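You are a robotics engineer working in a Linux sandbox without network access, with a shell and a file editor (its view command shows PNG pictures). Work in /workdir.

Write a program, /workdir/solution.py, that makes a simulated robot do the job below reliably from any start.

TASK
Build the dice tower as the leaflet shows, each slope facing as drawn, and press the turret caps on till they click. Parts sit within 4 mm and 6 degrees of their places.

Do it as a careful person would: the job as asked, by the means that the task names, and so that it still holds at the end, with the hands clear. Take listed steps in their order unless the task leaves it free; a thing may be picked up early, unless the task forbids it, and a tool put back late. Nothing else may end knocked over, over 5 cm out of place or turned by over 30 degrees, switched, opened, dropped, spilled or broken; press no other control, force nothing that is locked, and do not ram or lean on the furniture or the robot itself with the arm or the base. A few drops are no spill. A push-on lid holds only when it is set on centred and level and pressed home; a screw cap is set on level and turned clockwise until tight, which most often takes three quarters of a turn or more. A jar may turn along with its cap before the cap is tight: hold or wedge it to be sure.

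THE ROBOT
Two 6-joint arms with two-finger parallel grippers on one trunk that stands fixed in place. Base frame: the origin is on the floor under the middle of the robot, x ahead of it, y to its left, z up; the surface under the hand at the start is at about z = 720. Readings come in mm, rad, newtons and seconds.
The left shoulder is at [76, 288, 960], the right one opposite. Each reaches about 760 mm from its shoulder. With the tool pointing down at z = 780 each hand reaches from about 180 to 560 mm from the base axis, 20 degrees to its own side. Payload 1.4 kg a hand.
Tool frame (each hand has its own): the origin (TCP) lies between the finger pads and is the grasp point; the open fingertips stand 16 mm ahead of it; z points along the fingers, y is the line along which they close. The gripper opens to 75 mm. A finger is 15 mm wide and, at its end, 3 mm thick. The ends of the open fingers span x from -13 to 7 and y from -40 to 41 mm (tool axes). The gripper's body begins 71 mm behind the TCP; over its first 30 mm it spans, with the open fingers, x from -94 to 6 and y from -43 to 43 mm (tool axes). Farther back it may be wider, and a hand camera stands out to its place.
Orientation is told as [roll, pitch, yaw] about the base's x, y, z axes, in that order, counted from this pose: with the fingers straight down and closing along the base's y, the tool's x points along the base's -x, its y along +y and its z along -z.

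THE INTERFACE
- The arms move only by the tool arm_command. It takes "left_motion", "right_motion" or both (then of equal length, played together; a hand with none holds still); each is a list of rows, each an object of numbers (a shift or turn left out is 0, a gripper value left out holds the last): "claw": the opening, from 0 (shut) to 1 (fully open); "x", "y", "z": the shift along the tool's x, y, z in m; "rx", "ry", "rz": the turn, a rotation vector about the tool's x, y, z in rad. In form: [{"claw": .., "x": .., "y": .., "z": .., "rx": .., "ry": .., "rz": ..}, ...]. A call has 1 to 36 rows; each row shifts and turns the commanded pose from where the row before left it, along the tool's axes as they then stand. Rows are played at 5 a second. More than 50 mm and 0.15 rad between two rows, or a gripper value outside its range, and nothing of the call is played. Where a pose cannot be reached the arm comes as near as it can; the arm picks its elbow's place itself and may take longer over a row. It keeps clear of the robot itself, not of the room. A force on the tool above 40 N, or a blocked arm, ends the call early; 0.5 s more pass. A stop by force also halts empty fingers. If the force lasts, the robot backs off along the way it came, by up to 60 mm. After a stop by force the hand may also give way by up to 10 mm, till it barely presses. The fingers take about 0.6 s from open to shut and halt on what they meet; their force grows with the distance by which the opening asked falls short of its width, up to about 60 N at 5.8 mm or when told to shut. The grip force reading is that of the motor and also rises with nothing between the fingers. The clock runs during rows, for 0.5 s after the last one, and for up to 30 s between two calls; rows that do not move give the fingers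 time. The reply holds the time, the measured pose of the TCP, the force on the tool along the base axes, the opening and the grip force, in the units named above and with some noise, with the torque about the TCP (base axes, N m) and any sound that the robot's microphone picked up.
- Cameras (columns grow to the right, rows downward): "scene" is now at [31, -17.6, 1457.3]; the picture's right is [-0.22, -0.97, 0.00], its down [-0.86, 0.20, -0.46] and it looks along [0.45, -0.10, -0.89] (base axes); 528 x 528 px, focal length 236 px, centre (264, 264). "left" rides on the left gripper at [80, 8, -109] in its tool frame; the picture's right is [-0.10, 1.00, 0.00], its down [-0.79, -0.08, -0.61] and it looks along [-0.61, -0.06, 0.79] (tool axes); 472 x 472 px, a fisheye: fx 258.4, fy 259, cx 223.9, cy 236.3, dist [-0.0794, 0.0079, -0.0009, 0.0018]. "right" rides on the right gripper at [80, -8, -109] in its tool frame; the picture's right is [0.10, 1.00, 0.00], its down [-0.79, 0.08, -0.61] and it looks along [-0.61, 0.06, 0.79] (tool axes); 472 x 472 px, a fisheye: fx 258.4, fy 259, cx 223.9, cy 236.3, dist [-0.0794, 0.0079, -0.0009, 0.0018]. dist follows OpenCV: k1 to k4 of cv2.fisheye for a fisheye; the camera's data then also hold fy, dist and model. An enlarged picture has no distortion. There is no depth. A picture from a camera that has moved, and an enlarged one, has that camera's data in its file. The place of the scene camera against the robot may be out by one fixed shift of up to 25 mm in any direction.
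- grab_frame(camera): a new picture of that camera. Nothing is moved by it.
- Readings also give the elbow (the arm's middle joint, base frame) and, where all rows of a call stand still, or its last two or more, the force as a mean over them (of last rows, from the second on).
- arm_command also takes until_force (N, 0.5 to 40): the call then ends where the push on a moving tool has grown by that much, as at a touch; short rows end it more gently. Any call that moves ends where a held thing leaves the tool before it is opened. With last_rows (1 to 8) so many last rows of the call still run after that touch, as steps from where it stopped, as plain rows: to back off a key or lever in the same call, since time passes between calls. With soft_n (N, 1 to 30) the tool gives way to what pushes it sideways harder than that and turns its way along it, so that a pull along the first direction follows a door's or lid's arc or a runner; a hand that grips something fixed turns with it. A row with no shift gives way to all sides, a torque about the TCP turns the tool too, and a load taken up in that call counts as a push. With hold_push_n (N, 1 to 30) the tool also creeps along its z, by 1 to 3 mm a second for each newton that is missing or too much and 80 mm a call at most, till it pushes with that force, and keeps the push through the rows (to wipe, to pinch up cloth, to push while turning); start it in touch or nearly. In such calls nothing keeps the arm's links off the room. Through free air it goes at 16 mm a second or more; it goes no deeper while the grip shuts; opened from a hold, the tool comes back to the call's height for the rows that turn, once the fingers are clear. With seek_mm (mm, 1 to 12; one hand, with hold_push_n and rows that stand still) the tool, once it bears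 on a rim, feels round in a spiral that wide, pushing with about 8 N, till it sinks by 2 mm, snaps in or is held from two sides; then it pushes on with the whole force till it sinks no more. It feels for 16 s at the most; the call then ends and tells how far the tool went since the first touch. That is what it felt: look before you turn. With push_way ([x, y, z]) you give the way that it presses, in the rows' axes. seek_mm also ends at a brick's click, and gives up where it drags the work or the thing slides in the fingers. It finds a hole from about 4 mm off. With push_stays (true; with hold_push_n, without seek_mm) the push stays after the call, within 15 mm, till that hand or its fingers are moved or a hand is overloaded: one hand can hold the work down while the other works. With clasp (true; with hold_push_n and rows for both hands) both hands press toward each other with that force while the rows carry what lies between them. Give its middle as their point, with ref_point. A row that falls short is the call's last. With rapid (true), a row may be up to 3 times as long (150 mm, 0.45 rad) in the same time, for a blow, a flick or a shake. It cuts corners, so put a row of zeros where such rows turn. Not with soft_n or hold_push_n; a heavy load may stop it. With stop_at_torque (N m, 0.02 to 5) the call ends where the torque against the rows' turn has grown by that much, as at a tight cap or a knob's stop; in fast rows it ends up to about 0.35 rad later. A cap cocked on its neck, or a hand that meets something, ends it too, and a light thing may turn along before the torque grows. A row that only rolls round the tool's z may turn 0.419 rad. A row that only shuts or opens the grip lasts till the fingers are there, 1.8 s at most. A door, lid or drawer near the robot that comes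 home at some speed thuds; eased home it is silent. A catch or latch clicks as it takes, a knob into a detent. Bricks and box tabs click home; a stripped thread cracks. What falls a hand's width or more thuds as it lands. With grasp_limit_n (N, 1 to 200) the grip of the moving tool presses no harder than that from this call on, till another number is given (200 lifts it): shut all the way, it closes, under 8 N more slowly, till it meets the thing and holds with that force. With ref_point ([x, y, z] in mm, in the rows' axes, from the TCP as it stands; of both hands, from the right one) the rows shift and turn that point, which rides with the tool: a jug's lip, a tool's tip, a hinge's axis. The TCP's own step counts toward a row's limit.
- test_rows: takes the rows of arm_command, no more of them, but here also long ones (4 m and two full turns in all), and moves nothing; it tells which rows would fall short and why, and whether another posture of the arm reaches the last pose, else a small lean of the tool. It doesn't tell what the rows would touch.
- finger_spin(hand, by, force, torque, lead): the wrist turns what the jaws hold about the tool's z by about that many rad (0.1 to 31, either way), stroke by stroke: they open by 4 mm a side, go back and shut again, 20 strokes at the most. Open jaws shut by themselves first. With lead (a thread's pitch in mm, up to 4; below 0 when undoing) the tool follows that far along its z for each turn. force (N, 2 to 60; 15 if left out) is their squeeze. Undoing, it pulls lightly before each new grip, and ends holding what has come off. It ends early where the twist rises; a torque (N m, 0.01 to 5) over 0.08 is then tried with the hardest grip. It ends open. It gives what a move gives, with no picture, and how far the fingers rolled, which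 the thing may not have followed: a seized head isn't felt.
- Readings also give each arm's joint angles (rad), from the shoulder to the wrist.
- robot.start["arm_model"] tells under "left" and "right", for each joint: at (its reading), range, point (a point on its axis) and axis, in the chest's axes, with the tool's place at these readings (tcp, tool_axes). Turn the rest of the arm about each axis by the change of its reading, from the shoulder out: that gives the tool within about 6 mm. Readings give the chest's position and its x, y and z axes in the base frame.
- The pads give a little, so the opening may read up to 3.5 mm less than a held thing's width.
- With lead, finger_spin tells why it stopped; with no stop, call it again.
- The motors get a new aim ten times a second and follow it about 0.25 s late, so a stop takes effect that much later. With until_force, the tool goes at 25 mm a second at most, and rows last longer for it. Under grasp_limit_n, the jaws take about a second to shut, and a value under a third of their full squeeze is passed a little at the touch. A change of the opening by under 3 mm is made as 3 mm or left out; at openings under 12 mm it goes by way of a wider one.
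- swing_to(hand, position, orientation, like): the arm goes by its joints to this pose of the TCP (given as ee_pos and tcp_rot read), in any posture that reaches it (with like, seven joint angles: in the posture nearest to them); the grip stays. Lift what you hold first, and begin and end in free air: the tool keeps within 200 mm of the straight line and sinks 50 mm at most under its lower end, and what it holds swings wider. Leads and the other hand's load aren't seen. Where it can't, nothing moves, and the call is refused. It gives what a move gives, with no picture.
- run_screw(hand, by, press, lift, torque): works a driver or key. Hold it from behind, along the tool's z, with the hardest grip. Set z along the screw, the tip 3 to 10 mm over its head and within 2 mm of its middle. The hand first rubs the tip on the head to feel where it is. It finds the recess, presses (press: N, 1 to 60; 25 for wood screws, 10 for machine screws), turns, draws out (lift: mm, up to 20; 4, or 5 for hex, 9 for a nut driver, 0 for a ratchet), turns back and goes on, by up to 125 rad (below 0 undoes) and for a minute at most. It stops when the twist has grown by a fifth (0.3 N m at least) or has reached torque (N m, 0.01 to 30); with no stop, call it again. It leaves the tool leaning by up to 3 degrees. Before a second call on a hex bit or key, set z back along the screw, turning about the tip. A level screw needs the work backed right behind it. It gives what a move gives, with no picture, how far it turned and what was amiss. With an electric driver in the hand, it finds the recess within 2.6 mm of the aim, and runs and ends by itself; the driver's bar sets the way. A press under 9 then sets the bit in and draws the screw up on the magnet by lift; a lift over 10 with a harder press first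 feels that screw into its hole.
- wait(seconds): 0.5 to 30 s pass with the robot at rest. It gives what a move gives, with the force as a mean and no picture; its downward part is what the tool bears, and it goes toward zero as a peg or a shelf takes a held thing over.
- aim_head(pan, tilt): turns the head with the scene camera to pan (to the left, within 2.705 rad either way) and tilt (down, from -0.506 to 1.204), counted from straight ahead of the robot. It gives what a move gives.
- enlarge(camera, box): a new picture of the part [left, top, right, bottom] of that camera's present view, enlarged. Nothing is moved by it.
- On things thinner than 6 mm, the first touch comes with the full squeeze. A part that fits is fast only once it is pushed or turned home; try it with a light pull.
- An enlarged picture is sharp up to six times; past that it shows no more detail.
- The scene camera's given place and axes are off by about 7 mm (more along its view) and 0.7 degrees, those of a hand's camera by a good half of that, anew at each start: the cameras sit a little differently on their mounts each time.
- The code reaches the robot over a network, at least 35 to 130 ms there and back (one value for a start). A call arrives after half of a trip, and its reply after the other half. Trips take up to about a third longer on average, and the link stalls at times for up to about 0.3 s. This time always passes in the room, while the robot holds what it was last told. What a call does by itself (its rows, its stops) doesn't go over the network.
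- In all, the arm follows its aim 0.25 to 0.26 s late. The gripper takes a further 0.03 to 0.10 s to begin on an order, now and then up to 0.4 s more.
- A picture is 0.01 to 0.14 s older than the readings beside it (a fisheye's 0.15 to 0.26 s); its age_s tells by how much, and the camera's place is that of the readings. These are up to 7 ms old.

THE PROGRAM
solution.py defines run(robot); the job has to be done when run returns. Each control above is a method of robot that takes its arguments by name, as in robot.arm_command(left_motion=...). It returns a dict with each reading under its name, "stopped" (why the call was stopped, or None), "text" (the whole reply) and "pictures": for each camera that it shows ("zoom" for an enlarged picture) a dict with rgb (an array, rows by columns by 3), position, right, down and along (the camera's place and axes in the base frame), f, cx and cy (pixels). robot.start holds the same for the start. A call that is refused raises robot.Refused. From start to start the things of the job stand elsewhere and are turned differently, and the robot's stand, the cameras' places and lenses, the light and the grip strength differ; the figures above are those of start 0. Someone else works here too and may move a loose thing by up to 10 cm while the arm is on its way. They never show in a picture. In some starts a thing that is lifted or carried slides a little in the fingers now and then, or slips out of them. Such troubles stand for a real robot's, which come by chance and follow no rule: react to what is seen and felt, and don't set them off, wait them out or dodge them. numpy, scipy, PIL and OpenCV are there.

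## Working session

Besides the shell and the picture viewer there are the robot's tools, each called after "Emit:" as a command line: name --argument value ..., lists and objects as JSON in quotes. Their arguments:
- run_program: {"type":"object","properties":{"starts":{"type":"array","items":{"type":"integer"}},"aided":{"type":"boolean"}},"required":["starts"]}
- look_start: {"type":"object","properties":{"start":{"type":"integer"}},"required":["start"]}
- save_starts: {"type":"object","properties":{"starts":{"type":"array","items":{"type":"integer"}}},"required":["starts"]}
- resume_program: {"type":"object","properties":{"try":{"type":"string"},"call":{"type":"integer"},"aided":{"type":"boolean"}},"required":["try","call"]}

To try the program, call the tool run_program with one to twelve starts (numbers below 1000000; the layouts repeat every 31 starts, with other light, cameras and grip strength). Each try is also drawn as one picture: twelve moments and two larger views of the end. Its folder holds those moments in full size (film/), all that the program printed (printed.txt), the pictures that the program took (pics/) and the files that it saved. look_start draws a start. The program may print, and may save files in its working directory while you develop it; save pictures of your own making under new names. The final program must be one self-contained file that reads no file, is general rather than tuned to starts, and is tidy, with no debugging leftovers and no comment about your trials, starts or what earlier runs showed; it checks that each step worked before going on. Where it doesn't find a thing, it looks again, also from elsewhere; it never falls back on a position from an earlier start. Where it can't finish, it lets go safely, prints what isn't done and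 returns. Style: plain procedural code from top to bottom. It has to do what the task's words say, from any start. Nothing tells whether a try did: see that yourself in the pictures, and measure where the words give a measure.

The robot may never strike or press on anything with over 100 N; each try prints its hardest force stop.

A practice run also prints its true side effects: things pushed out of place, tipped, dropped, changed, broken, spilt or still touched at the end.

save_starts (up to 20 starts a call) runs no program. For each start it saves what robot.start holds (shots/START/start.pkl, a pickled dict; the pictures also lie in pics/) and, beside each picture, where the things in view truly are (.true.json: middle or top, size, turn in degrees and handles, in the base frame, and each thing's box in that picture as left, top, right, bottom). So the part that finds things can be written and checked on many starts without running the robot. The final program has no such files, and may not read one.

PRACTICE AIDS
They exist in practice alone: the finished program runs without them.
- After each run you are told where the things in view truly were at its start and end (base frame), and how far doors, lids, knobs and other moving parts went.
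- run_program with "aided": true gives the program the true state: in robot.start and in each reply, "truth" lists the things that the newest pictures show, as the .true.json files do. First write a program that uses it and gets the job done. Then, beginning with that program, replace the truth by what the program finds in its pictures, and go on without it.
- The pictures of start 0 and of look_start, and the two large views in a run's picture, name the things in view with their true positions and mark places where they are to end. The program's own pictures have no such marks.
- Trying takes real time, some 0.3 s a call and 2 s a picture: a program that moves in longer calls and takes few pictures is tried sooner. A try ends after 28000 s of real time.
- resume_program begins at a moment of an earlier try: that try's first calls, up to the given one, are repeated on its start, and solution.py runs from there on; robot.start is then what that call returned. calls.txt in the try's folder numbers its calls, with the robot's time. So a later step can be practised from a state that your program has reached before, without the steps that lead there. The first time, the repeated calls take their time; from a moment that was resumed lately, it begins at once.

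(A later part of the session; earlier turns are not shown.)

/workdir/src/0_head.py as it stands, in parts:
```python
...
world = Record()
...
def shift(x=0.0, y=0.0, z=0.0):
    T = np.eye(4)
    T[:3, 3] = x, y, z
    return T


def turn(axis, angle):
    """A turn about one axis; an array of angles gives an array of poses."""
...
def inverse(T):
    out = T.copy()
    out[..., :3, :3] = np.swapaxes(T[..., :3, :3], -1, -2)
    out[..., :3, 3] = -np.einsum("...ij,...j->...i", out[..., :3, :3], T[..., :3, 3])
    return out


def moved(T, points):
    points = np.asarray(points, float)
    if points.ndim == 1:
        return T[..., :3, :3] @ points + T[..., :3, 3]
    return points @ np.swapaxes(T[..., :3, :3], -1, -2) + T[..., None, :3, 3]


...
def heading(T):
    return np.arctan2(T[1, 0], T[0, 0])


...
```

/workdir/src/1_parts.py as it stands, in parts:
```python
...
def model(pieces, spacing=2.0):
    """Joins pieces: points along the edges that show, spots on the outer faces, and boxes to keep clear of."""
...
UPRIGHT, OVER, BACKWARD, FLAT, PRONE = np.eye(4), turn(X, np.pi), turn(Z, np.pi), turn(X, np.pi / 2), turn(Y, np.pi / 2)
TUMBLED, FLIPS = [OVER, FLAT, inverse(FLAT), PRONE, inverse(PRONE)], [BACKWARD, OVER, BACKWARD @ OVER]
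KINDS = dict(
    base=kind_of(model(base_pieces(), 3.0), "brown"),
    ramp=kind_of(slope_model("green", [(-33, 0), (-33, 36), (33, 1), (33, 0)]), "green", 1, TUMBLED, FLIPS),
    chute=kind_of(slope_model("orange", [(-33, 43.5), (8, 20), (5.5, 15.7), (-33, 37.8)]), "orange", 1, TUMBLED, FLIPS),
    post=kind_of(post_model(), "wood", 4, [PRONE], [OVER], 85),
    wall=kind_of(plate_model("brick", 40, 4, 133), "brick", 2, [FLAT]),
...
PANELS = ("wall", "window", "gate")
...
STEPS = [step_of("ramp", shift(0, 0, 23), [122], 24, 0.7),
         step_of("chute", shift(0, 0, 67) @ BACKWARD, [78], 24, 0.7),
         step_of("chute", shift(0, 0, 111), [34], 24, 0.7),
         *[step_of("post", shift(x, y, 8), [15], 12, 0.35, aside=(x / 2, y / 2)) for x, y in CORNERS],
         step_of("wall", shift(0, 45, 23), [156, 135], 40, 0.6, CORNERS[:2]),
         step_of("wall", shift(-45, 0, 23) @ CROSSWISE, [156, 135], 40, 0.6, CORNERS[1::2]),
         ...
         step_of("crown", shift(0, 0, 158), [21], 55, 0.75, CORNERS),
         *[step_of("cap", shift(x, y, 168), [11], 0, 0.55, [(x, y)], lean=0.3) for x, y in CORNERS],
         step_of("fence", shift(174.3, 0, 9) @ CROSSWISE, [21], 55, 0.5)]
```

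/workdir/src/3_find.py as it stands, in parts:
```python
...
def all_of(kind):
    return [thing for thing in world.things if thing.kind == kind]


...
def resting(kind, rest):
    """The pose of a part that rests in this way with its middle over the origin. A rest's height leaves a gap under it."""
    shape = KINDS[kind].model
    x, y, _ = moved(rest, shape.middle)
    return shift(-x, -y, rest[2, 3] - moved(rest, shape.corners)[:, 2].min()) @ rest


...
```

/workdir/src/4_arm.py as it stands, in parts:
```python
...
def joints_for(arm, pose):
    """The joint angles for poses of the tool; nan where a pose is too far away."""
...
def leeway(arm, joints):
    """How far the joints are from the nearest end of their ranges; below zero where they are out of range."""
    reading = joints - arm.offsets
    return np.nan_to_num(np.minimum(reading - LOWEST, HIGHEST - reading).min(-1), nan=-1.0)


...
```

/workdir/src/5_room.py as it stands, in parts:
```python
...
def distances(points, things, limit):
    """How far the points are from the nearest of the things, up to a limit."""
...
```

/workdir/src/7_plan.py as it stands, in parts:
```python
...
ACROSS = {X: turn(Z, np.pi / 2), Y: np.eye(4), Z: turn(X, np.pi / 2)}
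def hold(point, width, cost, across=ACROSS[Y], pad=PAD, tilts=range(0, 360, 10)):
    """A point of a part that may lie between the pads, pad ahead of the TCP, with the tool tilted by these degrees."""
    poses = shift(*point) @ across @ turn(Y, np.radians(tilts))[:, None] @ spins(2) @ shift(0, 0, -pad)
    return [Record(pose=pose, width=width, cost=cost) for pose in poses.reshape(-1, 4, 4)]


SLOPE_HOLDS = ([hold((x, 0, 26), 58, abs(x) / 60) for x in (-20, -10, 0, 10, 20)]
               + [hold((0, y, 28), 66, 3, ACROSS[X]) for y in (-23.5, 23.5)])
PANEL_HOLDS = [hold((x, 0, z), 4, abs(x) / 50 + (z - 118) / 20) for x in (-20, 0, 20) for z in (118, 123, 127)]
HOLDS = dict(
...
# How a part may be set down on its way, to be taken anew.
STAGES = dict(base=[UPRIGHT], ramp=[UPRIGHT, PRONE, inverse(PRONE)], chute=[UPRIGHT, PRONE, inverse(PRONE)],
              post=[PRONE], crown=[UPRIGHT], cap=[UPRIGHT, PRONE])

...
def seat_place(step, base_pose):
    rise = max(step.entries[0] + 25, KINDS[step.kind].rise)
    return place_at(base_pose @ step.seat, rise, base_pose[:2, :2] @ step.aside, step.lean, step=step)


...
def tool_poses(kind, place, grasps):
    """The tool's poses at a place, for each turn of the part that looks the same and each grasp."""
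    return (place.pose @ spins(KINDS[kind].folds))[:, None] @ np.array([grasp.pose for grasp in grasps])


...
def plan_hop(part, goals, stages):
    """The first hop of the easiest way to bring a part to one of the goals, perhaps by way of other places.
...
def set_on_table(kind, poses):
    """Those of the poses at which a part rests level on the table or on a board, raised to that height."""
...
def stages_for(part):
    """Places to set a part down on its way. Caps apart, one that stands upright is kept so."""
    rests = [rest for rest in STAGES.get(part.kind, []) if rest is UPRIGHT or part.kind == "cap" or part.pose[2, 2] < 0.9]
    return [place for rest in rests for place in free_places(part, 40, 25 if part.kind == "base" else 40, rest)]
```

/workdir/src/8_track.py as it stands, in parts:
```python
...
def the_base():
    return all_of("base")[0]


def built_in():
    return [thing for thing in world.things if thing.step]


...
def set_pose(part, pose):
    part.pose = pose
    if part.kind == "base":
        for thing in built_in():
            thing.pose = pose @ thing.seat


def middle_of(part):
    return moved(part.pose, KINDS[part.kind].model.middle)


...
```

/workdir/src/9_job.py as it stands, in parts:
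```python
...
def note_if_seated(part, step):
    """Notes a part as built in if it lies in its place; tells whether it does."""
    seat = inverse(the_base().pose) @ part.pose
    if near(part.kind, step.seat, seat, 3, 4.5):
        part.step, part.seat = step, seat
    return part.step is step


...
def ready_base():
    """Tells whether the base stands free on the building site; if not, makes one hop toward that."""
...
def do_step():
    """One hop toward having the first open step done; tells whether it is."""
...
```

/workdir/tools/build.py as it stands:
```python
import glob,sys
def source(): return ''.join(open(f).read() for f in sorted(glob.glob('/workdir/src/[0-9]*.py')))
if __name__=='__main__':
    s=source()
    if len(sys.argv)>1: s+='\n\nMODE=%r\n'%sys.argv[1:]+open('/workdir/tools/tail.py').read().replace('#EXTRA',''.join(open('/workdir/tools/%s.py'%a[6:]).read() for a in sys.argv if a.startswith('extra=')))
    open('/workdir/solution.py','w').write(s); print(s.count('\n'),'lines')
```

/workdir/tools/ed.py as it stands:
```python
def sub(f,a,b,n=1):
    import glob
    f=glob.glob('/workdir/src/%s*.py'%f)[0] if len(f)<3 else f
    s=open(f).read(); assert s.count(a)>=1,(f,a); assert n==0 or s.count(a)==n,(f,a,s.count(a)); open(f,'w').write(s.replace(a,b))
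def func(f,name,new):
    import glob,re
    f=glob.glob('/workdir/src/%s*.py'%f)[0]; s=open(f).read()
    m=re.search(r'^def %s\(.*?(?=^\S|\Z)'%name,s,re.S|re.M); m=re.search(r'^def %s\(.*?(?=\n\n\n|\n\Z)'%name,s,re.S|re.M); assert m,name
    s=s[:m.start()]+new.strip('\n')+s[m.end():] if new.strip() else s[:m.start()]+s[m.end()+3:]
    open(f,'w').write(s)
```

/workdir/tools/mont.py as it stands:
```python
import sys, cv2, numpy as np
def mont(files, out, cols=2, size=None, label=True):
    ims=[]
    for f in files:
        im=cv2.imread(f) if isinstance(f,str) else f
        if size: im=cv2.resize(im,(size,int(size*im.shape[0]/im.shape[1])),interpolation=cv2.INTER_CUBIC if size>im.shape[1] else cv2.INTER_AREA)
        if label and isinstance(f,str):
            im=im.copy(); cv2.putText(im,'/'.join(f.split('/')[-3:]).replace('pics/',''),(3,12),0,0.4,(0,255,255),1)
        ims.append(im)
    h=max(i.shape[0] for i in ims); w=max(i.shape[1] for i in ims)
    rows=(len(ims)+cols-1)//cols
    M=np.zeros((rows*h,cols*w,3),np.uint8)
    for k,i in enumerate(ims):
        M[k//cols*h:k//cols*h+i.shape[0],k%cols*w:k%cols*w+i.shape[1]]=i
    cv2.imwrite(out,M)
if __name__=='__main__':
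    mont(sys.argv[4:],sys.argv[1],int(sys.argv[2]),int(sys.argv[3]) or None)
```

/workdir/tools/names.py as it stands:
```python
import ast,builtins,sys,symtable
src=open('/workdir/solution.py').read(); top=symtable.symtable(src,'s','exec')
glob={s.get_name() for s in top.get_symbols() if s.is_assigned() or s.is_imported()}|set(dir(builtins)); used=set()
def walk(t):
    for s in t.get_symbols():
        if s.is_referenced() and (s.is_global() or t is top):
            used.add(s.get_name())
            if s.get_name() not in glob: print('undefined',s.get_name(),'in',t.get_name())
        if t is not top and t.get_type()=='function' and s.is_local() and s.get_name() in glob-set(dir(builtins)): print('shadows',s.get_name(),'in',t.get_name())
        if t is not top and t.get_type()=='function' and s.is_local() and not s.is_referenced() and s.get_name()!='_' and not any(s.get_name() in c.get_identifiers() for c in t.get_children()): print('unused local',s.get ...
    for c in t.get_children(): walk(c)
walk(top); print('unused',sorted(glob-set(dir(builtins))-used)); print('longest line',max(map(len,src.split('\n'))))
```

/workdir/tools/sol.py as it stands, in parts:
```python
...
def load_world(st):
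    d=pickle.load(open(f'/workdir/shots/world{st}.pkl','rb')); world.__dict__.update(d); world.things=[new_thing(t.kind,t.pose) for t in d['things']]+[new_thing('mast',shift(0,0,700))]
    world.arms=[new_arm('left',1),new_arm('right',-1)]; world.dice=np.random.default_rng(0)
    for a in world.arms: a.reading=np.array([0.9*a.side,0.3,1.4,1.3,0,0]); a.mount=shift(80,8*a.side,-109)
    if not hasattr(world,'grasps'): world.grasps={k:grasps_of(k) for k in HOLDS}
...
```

```bash
cd /workdir; sed -i "/print('shadows'/d;/print('unused local'/d" tools/names.py; sed -i "s/    world.arms=\[new_arm('left',1),new_arm('right',-1)\]; world.dice=np.random.default_rng(0)/    world.arms=[new_arm('left',1),new_arm('right',-1)]; world.dice=np.random.default_rng(0); world.mirages=[]; world.clicks=0/" tools/sol.py; cat > tools/dry2.py <<'E'
from sol import *
def fake_hop(parts,goals):
    for part in parts:
        t0=time.process_time(); plan=plan_hop(part,goals,stages_for(part))
        if plan: break
    else: LOG.append('NONE:'+part.kind); raise Trouble
    arm,g,a,place,b=plan
    LOG.append('%s%s%s%.0f/%.0f'%(part.kind[:2],arm.name[0].upper(),'' if place in goals else '*',np.degrees(np.arccos(-a[2,2])),np.degrees(np.arccos(-b[2,2])))+('(%.0fs)'%(time.process_time()-t0) if time.process_time()-t0>3 else ''))
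    part.racked=False; set_pose(part,b@inverse(inverse(part.pose)@a))
    if place.step: note_if_seated(part,place.step)
    return place in goals
hop=fake_hop
def prepare(st):
    load_world(st)
    for t in world.things: t.racked=t.kind in ('post','fence',*PANELS)
def until(k):
    for _ in range(80):
        if len(built_in())>=k: break
        do_step()
if __name__=='__main__':
    for st in eval(sys.argv[1]):
        prepare(st); LOG=[]
        try: until(int(sys.argv[2]))
        except Trouble as e: LOG.append('FAIL')
        print(st,'site',world.site[:2,3],'%.2f'%heading(world.site),' '.join(LOG),flush=True)
E
cd tools; (timeout 550 python3 dry2.py 'range(0,10)' 17 > /tmp/d1.txt 2>&1 &  timeout 550 python3 dry2.py 'range(10,20)' 17 > /tmp/d2.txt 2>&1; wait); cat /tmp/d1.txt /tmp/d2.txt
```

```text
Traceback (most recent call last):
  File "/workdir/tools/dry2.py", line 23, in <module>
    try: until(int(sys.argv[2]))
         ~~~~~^^^^^^^^^^^^^^^^^^
  File "/workdir/tools/dry2.py", line 19, in until
    do_step()
    ~~~~~~~^^
  File "/workdir/src/9_job.py", line 394, in do_step
    if not built_in() and not ready_base():
                              ~~~~~~~~~~^^
  File "/workdir/src/9_job.py", line 387, in ready_base
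    hop([part], [place for place in free_places(part, 200, 45) if min(
    ~~~^^^^^^^^^^^^^^^^^^^^^^^^^^^^^^^^^^^^^^^^^^^^^^^^^^^^^^^^^^^^^^^
  File "/workdir/src/9_job.py", line 331, in hop
    take(arm, part, grasp, start)
    ~~~~^^^^^^^^^^^^^^^^^^^^^^^^^
  File "/workdir/src/9_job.py", line 47, in take
    set_fingers(arm, wide if room[1] > min(4, room[0] - 0.5) else narrow)
    ~~~~~~~~~~~^^^^^^^^^^^^^^^^^^^^^^^^^^^^^^^^^^^^^^^^^^^^^^^^^^^^^^^^^^
  File "/workdir/src/4_arm.py", line 191, in set_fingers
    send(arm, [arm.aim] * 4, gap)
    ~~~~^^^^^^^^^^^^^^^^^^^^^^^^^
  File "/workdir/src/4_arm.py", line 122, in send
    rows, pose = [], tool_pose(arm, arm.aim)
                     ~~~~~~~~~^^^^^^^^^^^^^^
  File "/workdir/src/4_arm.py", line 39, in tool_pose
    return arm_frames(arm, joints)[-1]
           ~~~~~~~~~~^^^^^^^^^^^^^
  File "/workdir/src/4_arm.py", line 32, in arm_frames
    frames = [np.broadcast_to(arm.root, joints.shape[:-1] + (4, 4))]
                                        ^^^^^^^^^^^^
AttributeError: 'NoneType' object has no attribute 'shape'
Traceback (most recent call last):
  File "/workdir/tools/dry2.py", line 22, in <module>
    prepare(st); LOG=[]
    ~~~~~~~^^^^
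  File "/workdir/tools/dry2.py", line 14, in prepare
    load_world(st)
    ~~~~~~~~~~^^^^
  File "/workdir/tools/sol.py", line 30, in load_world
    d=pickle.load(open(f'/workdir/shots/world{st}.pkl','rb')); world.__dict__.update(d); world.things=[new_thing(t.kind,t.pose) for t in d['things']]+[new_thing('mast',shift(0,0,700))]
                  ~~~~^^^^^^^^^^^^^^^^^^^^^^^^^^^^^^^^^^^^^^
FileNotFoundError: [Errno 2] No such file or directory: '/workdir/shots/world10.pkl'
```

```bash
cd /workdir/tools; sed -i 's/^hop=fake_hop/import sol; sol.hop=fake_hop/' dry2.py; (timeout 550 python3 dry2.py 'range(0,5)' 17 > /tmp/d1.txt 2>&1 &  timeout 550 python3 dry2.py 'range(5,10)' 17 > /tmp/d2.txt 2>&1; wait); cat /tmp/d1.txt /tmp/d2.txt
```

```text
0 site [380. -70.] -0.22 chL0/0 caR46/40 baL40/40 raL30/30 chL19/20 chL20/20 poR20/20 poR10/10 poR10/10 poR40/40 waR30/30 waR30/30 wiR30/30 gaR30/30 crL15/20 caL*24/10(3s) caL*1/0 caR*50/40 caR15/15 caR0/0 caL*40/50 caR0/0 caL*40/50 caR0/0 feR20/20
1 site [420. -50.] -0.22 raL21/20 baR0/0 raL30/30 chR10/10 chL20/20 poR30/30 poR10/10 poR10/10 poR40/40 waR40/40 waR30/30 wiR30/30 gaR40/40 crL20/20 NONE:cap FAIL
2 site [ 380. -110.] -0.22 raL20/20 baR0/0 raL*0/0 raL30/30 chR10/10 chL40/40 poR20/20 poR10/10 poR10/10 poR40/40 waR30/30 waR30/30 wiR30/30 gaR30/30 crR10/10 caR9/10 caL16/15 caL*46/45 caR*49/40 caR0/0 caL*40/50 caR0/0 feR10/10
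/workdir/tools/dry2.py:8: RuntimeWarning: invalid value encountered in arccos
  LOG.append('%s%s%s%.0f/%.0f'%(part.kind[:2],arm.name[0].upper(),'' if place in goals else '*',np.degrees(np.arccos(-a[2,2])),np.degrees(np.arccos(-b[2,2])))+('(%.0fs)'%(time.process_time()-t0) if time.process_time()-t0>3 else ''))
3 site [380. -70.] -0.22 baR*20/20 baR0/0 raL*10/10 raR0/0 chL20/20 chL*10/10 chL20/20 poL40/40 poR10/10 poR0/0 poR30/30 waR30/30 waR30/30 wiR30/30 gaR30/30 crL15/20 caL*5/5 caR*50/40 caL*40/50 caR15/15 caL9/10 caR15/15 caL*6/5(3s) caL*50/40 caRnan/0 feR20/20
4 site [380. -70.] -0.22 baL*20/20 baR10/10 raL*30/60 raL*0/0 raL40/50 chL*20/20 chL*20/20 chL20/20 chL*nan/0 chL20/20 poL40/40 poR10/10 poR0/0 poR30/30 waR30/30 waR30/30 wiR30/30 gaR30/30 crR10/10 caL*2/0 caL*47/40 caR15/15 caL9/10 caL*15/10 caR*50/40 caRnan/0 caL*45/45 caR0/0 feR40/40
/workdir/tools/dry2.py:8: RuntimeWarning: invalid value encountered in arccos
  LOG.append('%s%s%s%.0f/%.0f'%(part.kind[:2],arm.name[0].upper(),'' if place in goals else '*',np.degrees(np.arccos(-a[2,2])),np.degrees(np.arccos(-b[2,2])))+('(%.0fs)'%(time.process_time()-t0) if time.process_time()-t0>3 else ''))
5 site [380. -90.] -0.22 baR30/30 raL*0/0 raL30/30 chR1/0 chL*0/0 chL20/20 poR20/20 poR10/10 poR0/0 poR40/40 waR30/30 waR30/30 wiR30/30 gaR30/30 crL20/20 caL*1/0 caR*50/40 caR15/15 caL*30/30 caR*50/40 caRnan/0 caL*29/50 caR0/0 caL*49/10 caL*50/40 caRnan/0 feR20/20
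6 site [380. -10.] -0.22 baL30/30 raL*0/0 raL30/30 chR20/20 chR41/40 poR30/30 poR10/10 poR10/10 poR40/40 waR50/50 waR30/30 wiR30/30 gaR30/30 crL10/10 caL*45/45 caL15/15 caL*45/45 caL*1/0 caL*40/50 caLnan/0 caL*5/5 caR10/10 caL*49/40 caRnan/0 feR30/30
7 site [380. -70.] -0.22 chL0/0 baL30/30 raL*30/30 raL30/30 chR10/10 chL20/20 poR20/20 poR10/10 poR10/10 poR40/40 waR30/30 waR30/30 wiR30/30 gaR30/30 crL14/20 caL*1/0 caR*50/40 caR15/15 caL9/10 caL*36/50 caRnan/0 caL*2/0 caR*50/40 caRnan/0 feR20/20
8 site [ 380. -150.] -0.22 raL31/30 baR0/0 raL30/30 chR20/20 chL*0/0 chR30/30 poR10/10 poR10/10 poR0/0 poR40/40 waR30/30 waR30/30 wiR20/20 gaR30/30 crL36/40 caL*47/40 caR5/5 caL*8/5 caL*5/5 caR*40/50 caRnan/0 caL*22/8 caR*50/40 caR0/0 caL*45/45 caRnan/0 feR10/10
9 site [360. -70.] -0.22 chL0/0 baL*20/20 baR10/10 raL*20/20 raL30/30 chL10/10 chL*nan/0 chL20/20 poR20/20 poR10/10 poR0/0 poR40/40 waR30/30 waR30/30 wiR30/30 gaR30/30 crL10/10 caL*38/50 caL*46/45 caR10/10 caL*40/50 caL0/0 caL*5/5 caRnan/0 caL*45/15 caL*40/50 caL15/15 feR10/10
```

```bash
cd /workdir/tools; cat > /tmp/cs.py <<'E'
import sys; sys.path.insert(0,'/workdir/tools')
from sol import *
load_world(0)
G=world.grasps['cap']
for yaw in (-0.35,-0.22,-0.08):
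  print('yaw',yaw)
  for x in (340,360,380,400,420):
    row=[]
    for y in range(-170,20,20):
        worst=0
        for step in STEPS[12:16]:
            step.lean=0.9
            place=seat_place(step,shift(x,y,720)@turn(Z,yaw)); tools=tool_poses('cap',place,G); lean=np.degrees(np.arccos(np.clip(-tools[...,2,2],-1,1)))
            best=99
            for arm in world.arms:
                ok=(leeway(arm,joints_for(arm,tools))>0.06)&(leeway(arm,joints_for(arm,shift(0,0,place.rise)@tools))>0.06)&(np.abs(tools[...,2,1])<0.1)
                if ok.any(): best=min(best,lean[ok].min())
            worst=max(worst,best)
        row.append('%3.0f'%worst)
    print(x,' '.join(row))
E
python3 /tmp/cs.py
```

```text
yaw -0.35
340   0   0   0   0   0   0   5   5   5   0
360   0   0   0   0   0   0   5  10  10   5
380   0   0   0   0   5   5  10  10  15  15
400   0   5   5  10  10  10  15  15  15  15
420   5  10  15  15  15  15  20  20  20  20
yaw -0.22
340   0   0   0   0   0   0   0   5   0   0
360   0   0   0   0   0   5   5   5   5   0
380   0   0   0   5   5  10  15  10  10   5
400   0   0   5  10  15  15  15  15  15  10
420   5   5  10  15  15  20  20  20  20  15
yaw -0.08
340   0   0   0   0   0   0   5   0   0   0
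360   0   0   0   0   0   5  10   5   0   5
380   0   0   0   0   5  10  15  10   5  10
400   5   5   0   5  10  15  15  10  10  10
420   5  10   5  10  15  15  20  15  15  15
```

```bash
cd /workdir/tools; python3 - <<'E'
from ed import *
sub('1','[(x, y)], lean=0.3)','[(x, y)], lean=0.42)')
E
cat > dry3.py <<'E'
import dry2
from dry2 import *
import warnings; warnings.simplefilter('ignore')
def nodrag(part): dry2.LOG.append('DRAG'); raise Trouble
rng=np.random.default_rng(int(sys.argv[1]))
for st in eval(sys.argv[2]):
    for k,kind in ((0,'ramp'),(2,'chute'),(3,'post'),(6,'post')):
        prepare(st); dry2.LOG=[]
        if k==0:
            while not ready_base(): pass
        else: until(k)
        part=[p for p in all_of(kind) if not p.step][0]; home=part.pose; keep=list(world.things); out=[]
        for p in all_of(kind):
            if p is not part and not p.step: p.failures=['x']*4
        for trial in range(4):
            rest=KINDS[kind].rests[1+rng.integers(len(KINDS[kind].rests)-1)]
            for _ in range(500):
                pose=shift(*home[:2,3]+rng.normal(size=2)*60)@turn(Z,rng.uniform(-3.2,3.2))@resting(kind,rest); pose=set_on_table(kind,pose[None])
                if len(pose) and distances(moved(pose[0],KINDS[kind].model.spots[:200]),[t for t in world.things if t is not part],50).min()>0.5: break
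            else: continue
            part.pose,part.racked,part.step=pose[0],False,None; dry2.LOG=[]; at=middle_of(part)[:2]
            try:
                for _ in range(6):
                    if fake_hop([part],[seat_place(STEPS[k],the_base().pose)]): break
            except Trouble: pass
            print(st,kind,at.round(),rest[2,:3].round(),' '.join(dry2.LOG),flush=True); part.step=None
E
(timeout 550 python3 dry3.py 0 '[0,1,2]' > /tmp/d1.txt 2>&1 &  timeout 550 python3 dry3.py 1 '[3,4,5]' > /tmp/d2.txt 2>&1; wait); cat /tmp/d1.txt /tmp/d2.txt | sed 's/  */ /g'
```

```text
0 ramp [321. 132.] [1. 0. 0.] raR*40/50 raL30/30
0 ramp [362. 234.] [-1. 0. 0.] raR50/40
0 ramp [315. 177.] [0. 1. 0.] raL50/40
0 ramp [330. 119.] [1. 0. 0.] raL*40/50 raR30/30
0 chute [320. 408.] [ 0. -1. 0.] NONE:chute
0 chute [436. 385.] [ 0. -1. 0.] chL*40/50 chL20/20
0 chute [452. 405.] [1. 0. 0.] chL*0/0 chL*40/50 chL20/20
0 chute [381. 396.] [ 0. 0. -1.] chL*40/50 chL*50/40 chL20/20
0 post [ 356. -267.] [-1. 0. 0.] poR*40/40 poL40/50
0 post [ 409. -238.] [-1. 0. 0.] NONE:post
0 post [ 333. -202.] [-1. 0. 0.] poR*20/20 poL40/50
0 post [ 333. -254.] [-1. 0. 0.] poR*30/30 poL40/50
0 post [ 380. -597.] [-1. 0. 0.] poR40/50
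0 post [ 344. -599.] [-1. 0. 0.] poR40/50
0 post [ 367. -608.] [-1. 0. 0.] NONE:post
0 post [ 436. -590.] [-1. 0. 0.] poR*30/30 poL40/50
1 ramp [377. 422.] [ 0. -1. 0.] NONE:ramp
1 ramp [426. 387.] [ 0. -1. 0.] NONE:ramp
1 ramp [355. 391.] [ 0. 0. -1.] raL*30/60 raL40/50
1 ramp [440. 385.] [ 0. -1. 0.] NONE:ramp
1 chute [617. 373.] [-1. 0. 0.] chL*30/30 chL40/50
1 chute [608. 407.] [-1. 0. 0.] chL*50/40 chL20/20
1 chute [532. 437.] [ 0. -1. 0.] chL*50/40 chL20/20
1 chute [639. 409.] [-1. 0. 0.] chL*50/40 chL20/20
1 post [ 401. -189.] [-1. 0. 0.] poL40/50
1 post [ 327. -240.] [-1. 0. 0.] NONE:post
1 post [ 401. -249.] [-1. 0. 0.] poL50/40
1 post [ 364. -215.] [-1. 0. 0.] poR*0/0 poL50/40
1 post [ 402. -604.] [-1. 0. 0.] NONE:post
1 post [ 416. -603.] [-1. 0. 0.] poR*10/10 poL*50/50 poL40/50
1 post [ 485. -602.] [-1. 0. 0.] NONE:post
2 ramp [529. 312.] [ 0. -1. 0.] NONE:ramp
2 ramp [459. 344.] [1. 0. 0.] raL*0/0 raL*50/40 raL30/30
2 ramp [420. 365.] [ 0. 0. -1.] raL*40/50 raL*50/40 raL30/30
2 ramp [499. 308.] [-1. 0. 0.] raL40/50
2 chute [668. 202.] [ 0. -1. 0.] NONE:chute
2 chute [702. 177.] [1. 0. 0.] chL*50/50 chL*40/50 chR10/10
2 chute [687. 223.] [0. 1. 0.] NONE:chute
2 chute [805. 308.] [0. 1. 0.] NONE:chute
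2 post [ 419. -332.] [-1. 0. 0.] NONE:post
2 post [ 382. -324.] [-1. 0. 0.] poR*30/30 poL40/50
2 post [ 447. -301.] [-1. 0. 0.] NONE:post
2 post [ 378. -303.] [-1. 0. 0.] poR*10/10 poL*10/10 poL40/50
2 post [ 392. -649.] [-1. 0. 0.] poR50/40
2 post [ 469. -630.] [-1. 0. 0.] poR50/40
2 post [ 441. -633.] [-1. 0. 0.] poR50/40
2 post [ 371. -647.] [-1. 0. 0.] poR*30/30 poL40/50
3 ramp [538. 118.] [ 0. -1. 0.] raR*50/40 raR*20/20 raR0/0
3 ramp [543. 125.] [ 0. -1. 0.] raL*60/30 raRnan/0
3 ramp [511. 116.] [0. 1. 0.] NONE:ramp
3 ramp [522. 54.] [ 0. -1. 0.] raL*50/40 raL30/30
3 chute [287. 354.] [ 0. 0. -1.] chL*30/60 chL*40/50 chR40/40
3 chute [291. 321.] [0. 1. 0.] chL60/30
3 chute [304. 287.] [0. 1. 0.] chL40/50
3 chute [305. 331.] [ 0. 0. -1.] chL*30/60 chL40/50
3 post [ 319. -195.] [-1. 0. 0.] poL*40/40 poL40/50
3 post [ 271. -141.] [-1. 0. 0.] poL40/50
3 post [ 329. -141.] [-1. 0. 0.] poL40/50
3 post [241. -63.] [-1. 0. 0.] poL40/50
3 post [ 305. -564.] [-1. 0. 0.] poR40/50
3 post [ 277. -532.] [-1. 0. 0.] poR*10/10 poR40/50
3 post [ 354. -521.] [-1. 0. 0.] poR40/50
3 post [ 291. -552.] [-1. 0. 0.] poR40/50
4 ramp [318. 54.] [ 0. 0. -1.] raL*40/50 raL*0/0 raL40/50
4 ramp [311. 89.] [ 0. -1. 0.] raL*40/50 raL30/30
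4 ramp [245. -7.] [ 0. -1. 0.] raR50/40
4 ramp [290. 3.] [1. 0. 0.] raL*50/40 raL30/30
4 chute [273. 567.] [ 0. 0. -1.] chL*40/50 chL40/50
4 chute [292. 593.] [0. 1. 0.] NONE:chute
4 chute [313. 588.] [1. 0. 0.] chL*50/40 chL20/20
4 chute [249. 496.] [0. 1. 0.] NONE:chute
4 post [ 285. -151.] [-1. 0. 0.] poL*10/10 poL50/40
4 post [ 285. -174.] [-1. 0. 0.] poL*30/30 poL40/50
4 post [ 294. -153.] [-1. 0. 0.] poL*20/20 poL40/50
4 post [ 323. -195.] [-1. 0. 0.] poL50/40
4 post [ 292. -530.] [-1. 0. 0.] poR*0/0 poR40/50
4 post [ 384. -545.] [-1. 0. 0.] poR40/50
4 post [ 289. -543.] [-1. 0. 0.] poR40/50
4 post [ 357. -549.] [-1. 0. 0.] poR*10/10 poR40/50
5 ramp [467. 515.] [ 0. -1. 0.] raL*50/40 raL30/30
5 ramp [440. 488.] [ 0. -1. 0.] NONE:ramp
5 ramp [387. 529.] [-1. 0. 0.] raL*0/0 raL40/50
5 ramp [451. 483.] [ 0. -1. 0.] NONE:ramp
5 chute [388. 320.] [ 0. 0. -1.] chL*40/50 chL40/50
5 chute [420. 267.] [1. 0. 0.] chL*40/50 chL20/20
5 chute [397. 241.] [-1. 0. 0.] chL*0/0 chL50/40
5 chute [369. 331.] [1. 0. 0.] chL*40/50 chL20/20
5 post [ 379. -177.] [-1. 0. 0.] poL50/40
5 post [ 376. -577.] [-1. 0. 0.] poR40/50
5 post [ 415. -543.] [-1. 0. 0.] poR*40/40 poL*0/0 poL40/50
5 post [ 385. -520.] [-1. 0. 0.] poR40/50
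5 post [ 421. -531.] [-1. 0. 0.] poR*0/0 poR40/50
```

```bash
cd /workdir/tools; python3 - <<'E'
from ed import *
sub('7','''               + [hold((0, y, 28), 66, 3, ACROSS[X]) for y in (-23.5, 23.5)])''','''               + [hold((0, y, 28), 66, 3, ACROSS[X]) for y in (-23.5, 23.5)]
               + [hold((0, y, 22), 44, 3, ACROSS[Z]) for y in (-21, 21)])''')
sub('7','''STAGES = dict(base=[UPRIGHT], ramp=[UPRIGHT, PRONE, inverse(PRONE)], chute=[UPRIGHT, PRONE, inverse(PRONE)],
              post=[PRONE], crown=[UPRIGHT], cap=[UPRIGHT, PRONE])''','''STAGES = dict(base=[UPRIGHT], ramp=[UPRIGHT, *SIDEWAYS], chute=[UPRIGHT, *SIDEWAYS], post=[PRONE], crown=[UPRIGHT],
              cap=[UPRIGHT, PRONE])''')
sub('1','''TUMBLED, FLIPS = [OVER, FLAT, inverse(FLAT), PRONE, inverse(PRONE)], [BACKWARD, OVER, BACKWARD @ OVER]''','''SIDEWAYS = [FLAT, inverse(FLAT), PRONE, inverse(PRONE)]
TUMBLED, FLIPS = [OVER, *SIDEWAYS], [BACKWARD, OVER, BACKWARD @ OVER]''')
E
(timeout 550 python3 dry3.py 0 '[0,1,2]' > /tmp/d1.txt 2>&1 &  timeout 550 python3 dry3.py 1 '[3,4,5]' > /tmp/d2.txt 2>&1; wait); cat /tmp/d1.txt /tmp/d2.txt | sed 's/  */ /g' | grep -v post | grep -E "NONE|1\. 0\.\] .*\*.*\*|s\)"; cat /tmp/d1.txt /tmp/d2.txt | grep -vc post
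```

```text
1 ramp [440. 385.] [ 0. -1. 0.] raL*40/50 raL*40/50 raL30/30
2 ramp [529. 312.] [ 0. -1. 0.] raL*50/40 raL*50/40 raL30/30
2 chute [668. 202.] [ 0. -1. 0.] chL*50/40 chL*60/30 chL30/30
2 chute [805. 308.] [0. 1. 0.] NONE:chute
3 ramp [538. 118.] [ 0. -1. 0.] raR*50/40(3s) raR*20/20 raR0/0
3 ramp [543. 125.] [ 0. -1. 0.] raR*60/30(3s) raR40/40
3 ramp [511. 116.] [0. 1. 0.] raR*50/40 raR*20/20 raL40/50
4 chute [263. 498.] [0. 1. 0.] chL*40/50 chL*60/30 chL20/20
48
```

```bash
cd /workdir; python3 tools/build.py 'steps=[3,4,5,6,16,11,12,13,14,15]' skip=1; python3 tools/names.py; python3 -c "
import resource,importlib.util,os
os.chdir('/tmp')
s=importlib.util.spec_from_file_location('s','/workdir/solution.py');m=importlib.util.module_from_spec(s);s.loader.exec_module(m);print(resource.getrusage(0).ru_maxrss/1e3)"; cp -r src /tmp/src_017
```

```text
2246 lines
unused ['os', 'state']
longest line 287
125.512
```

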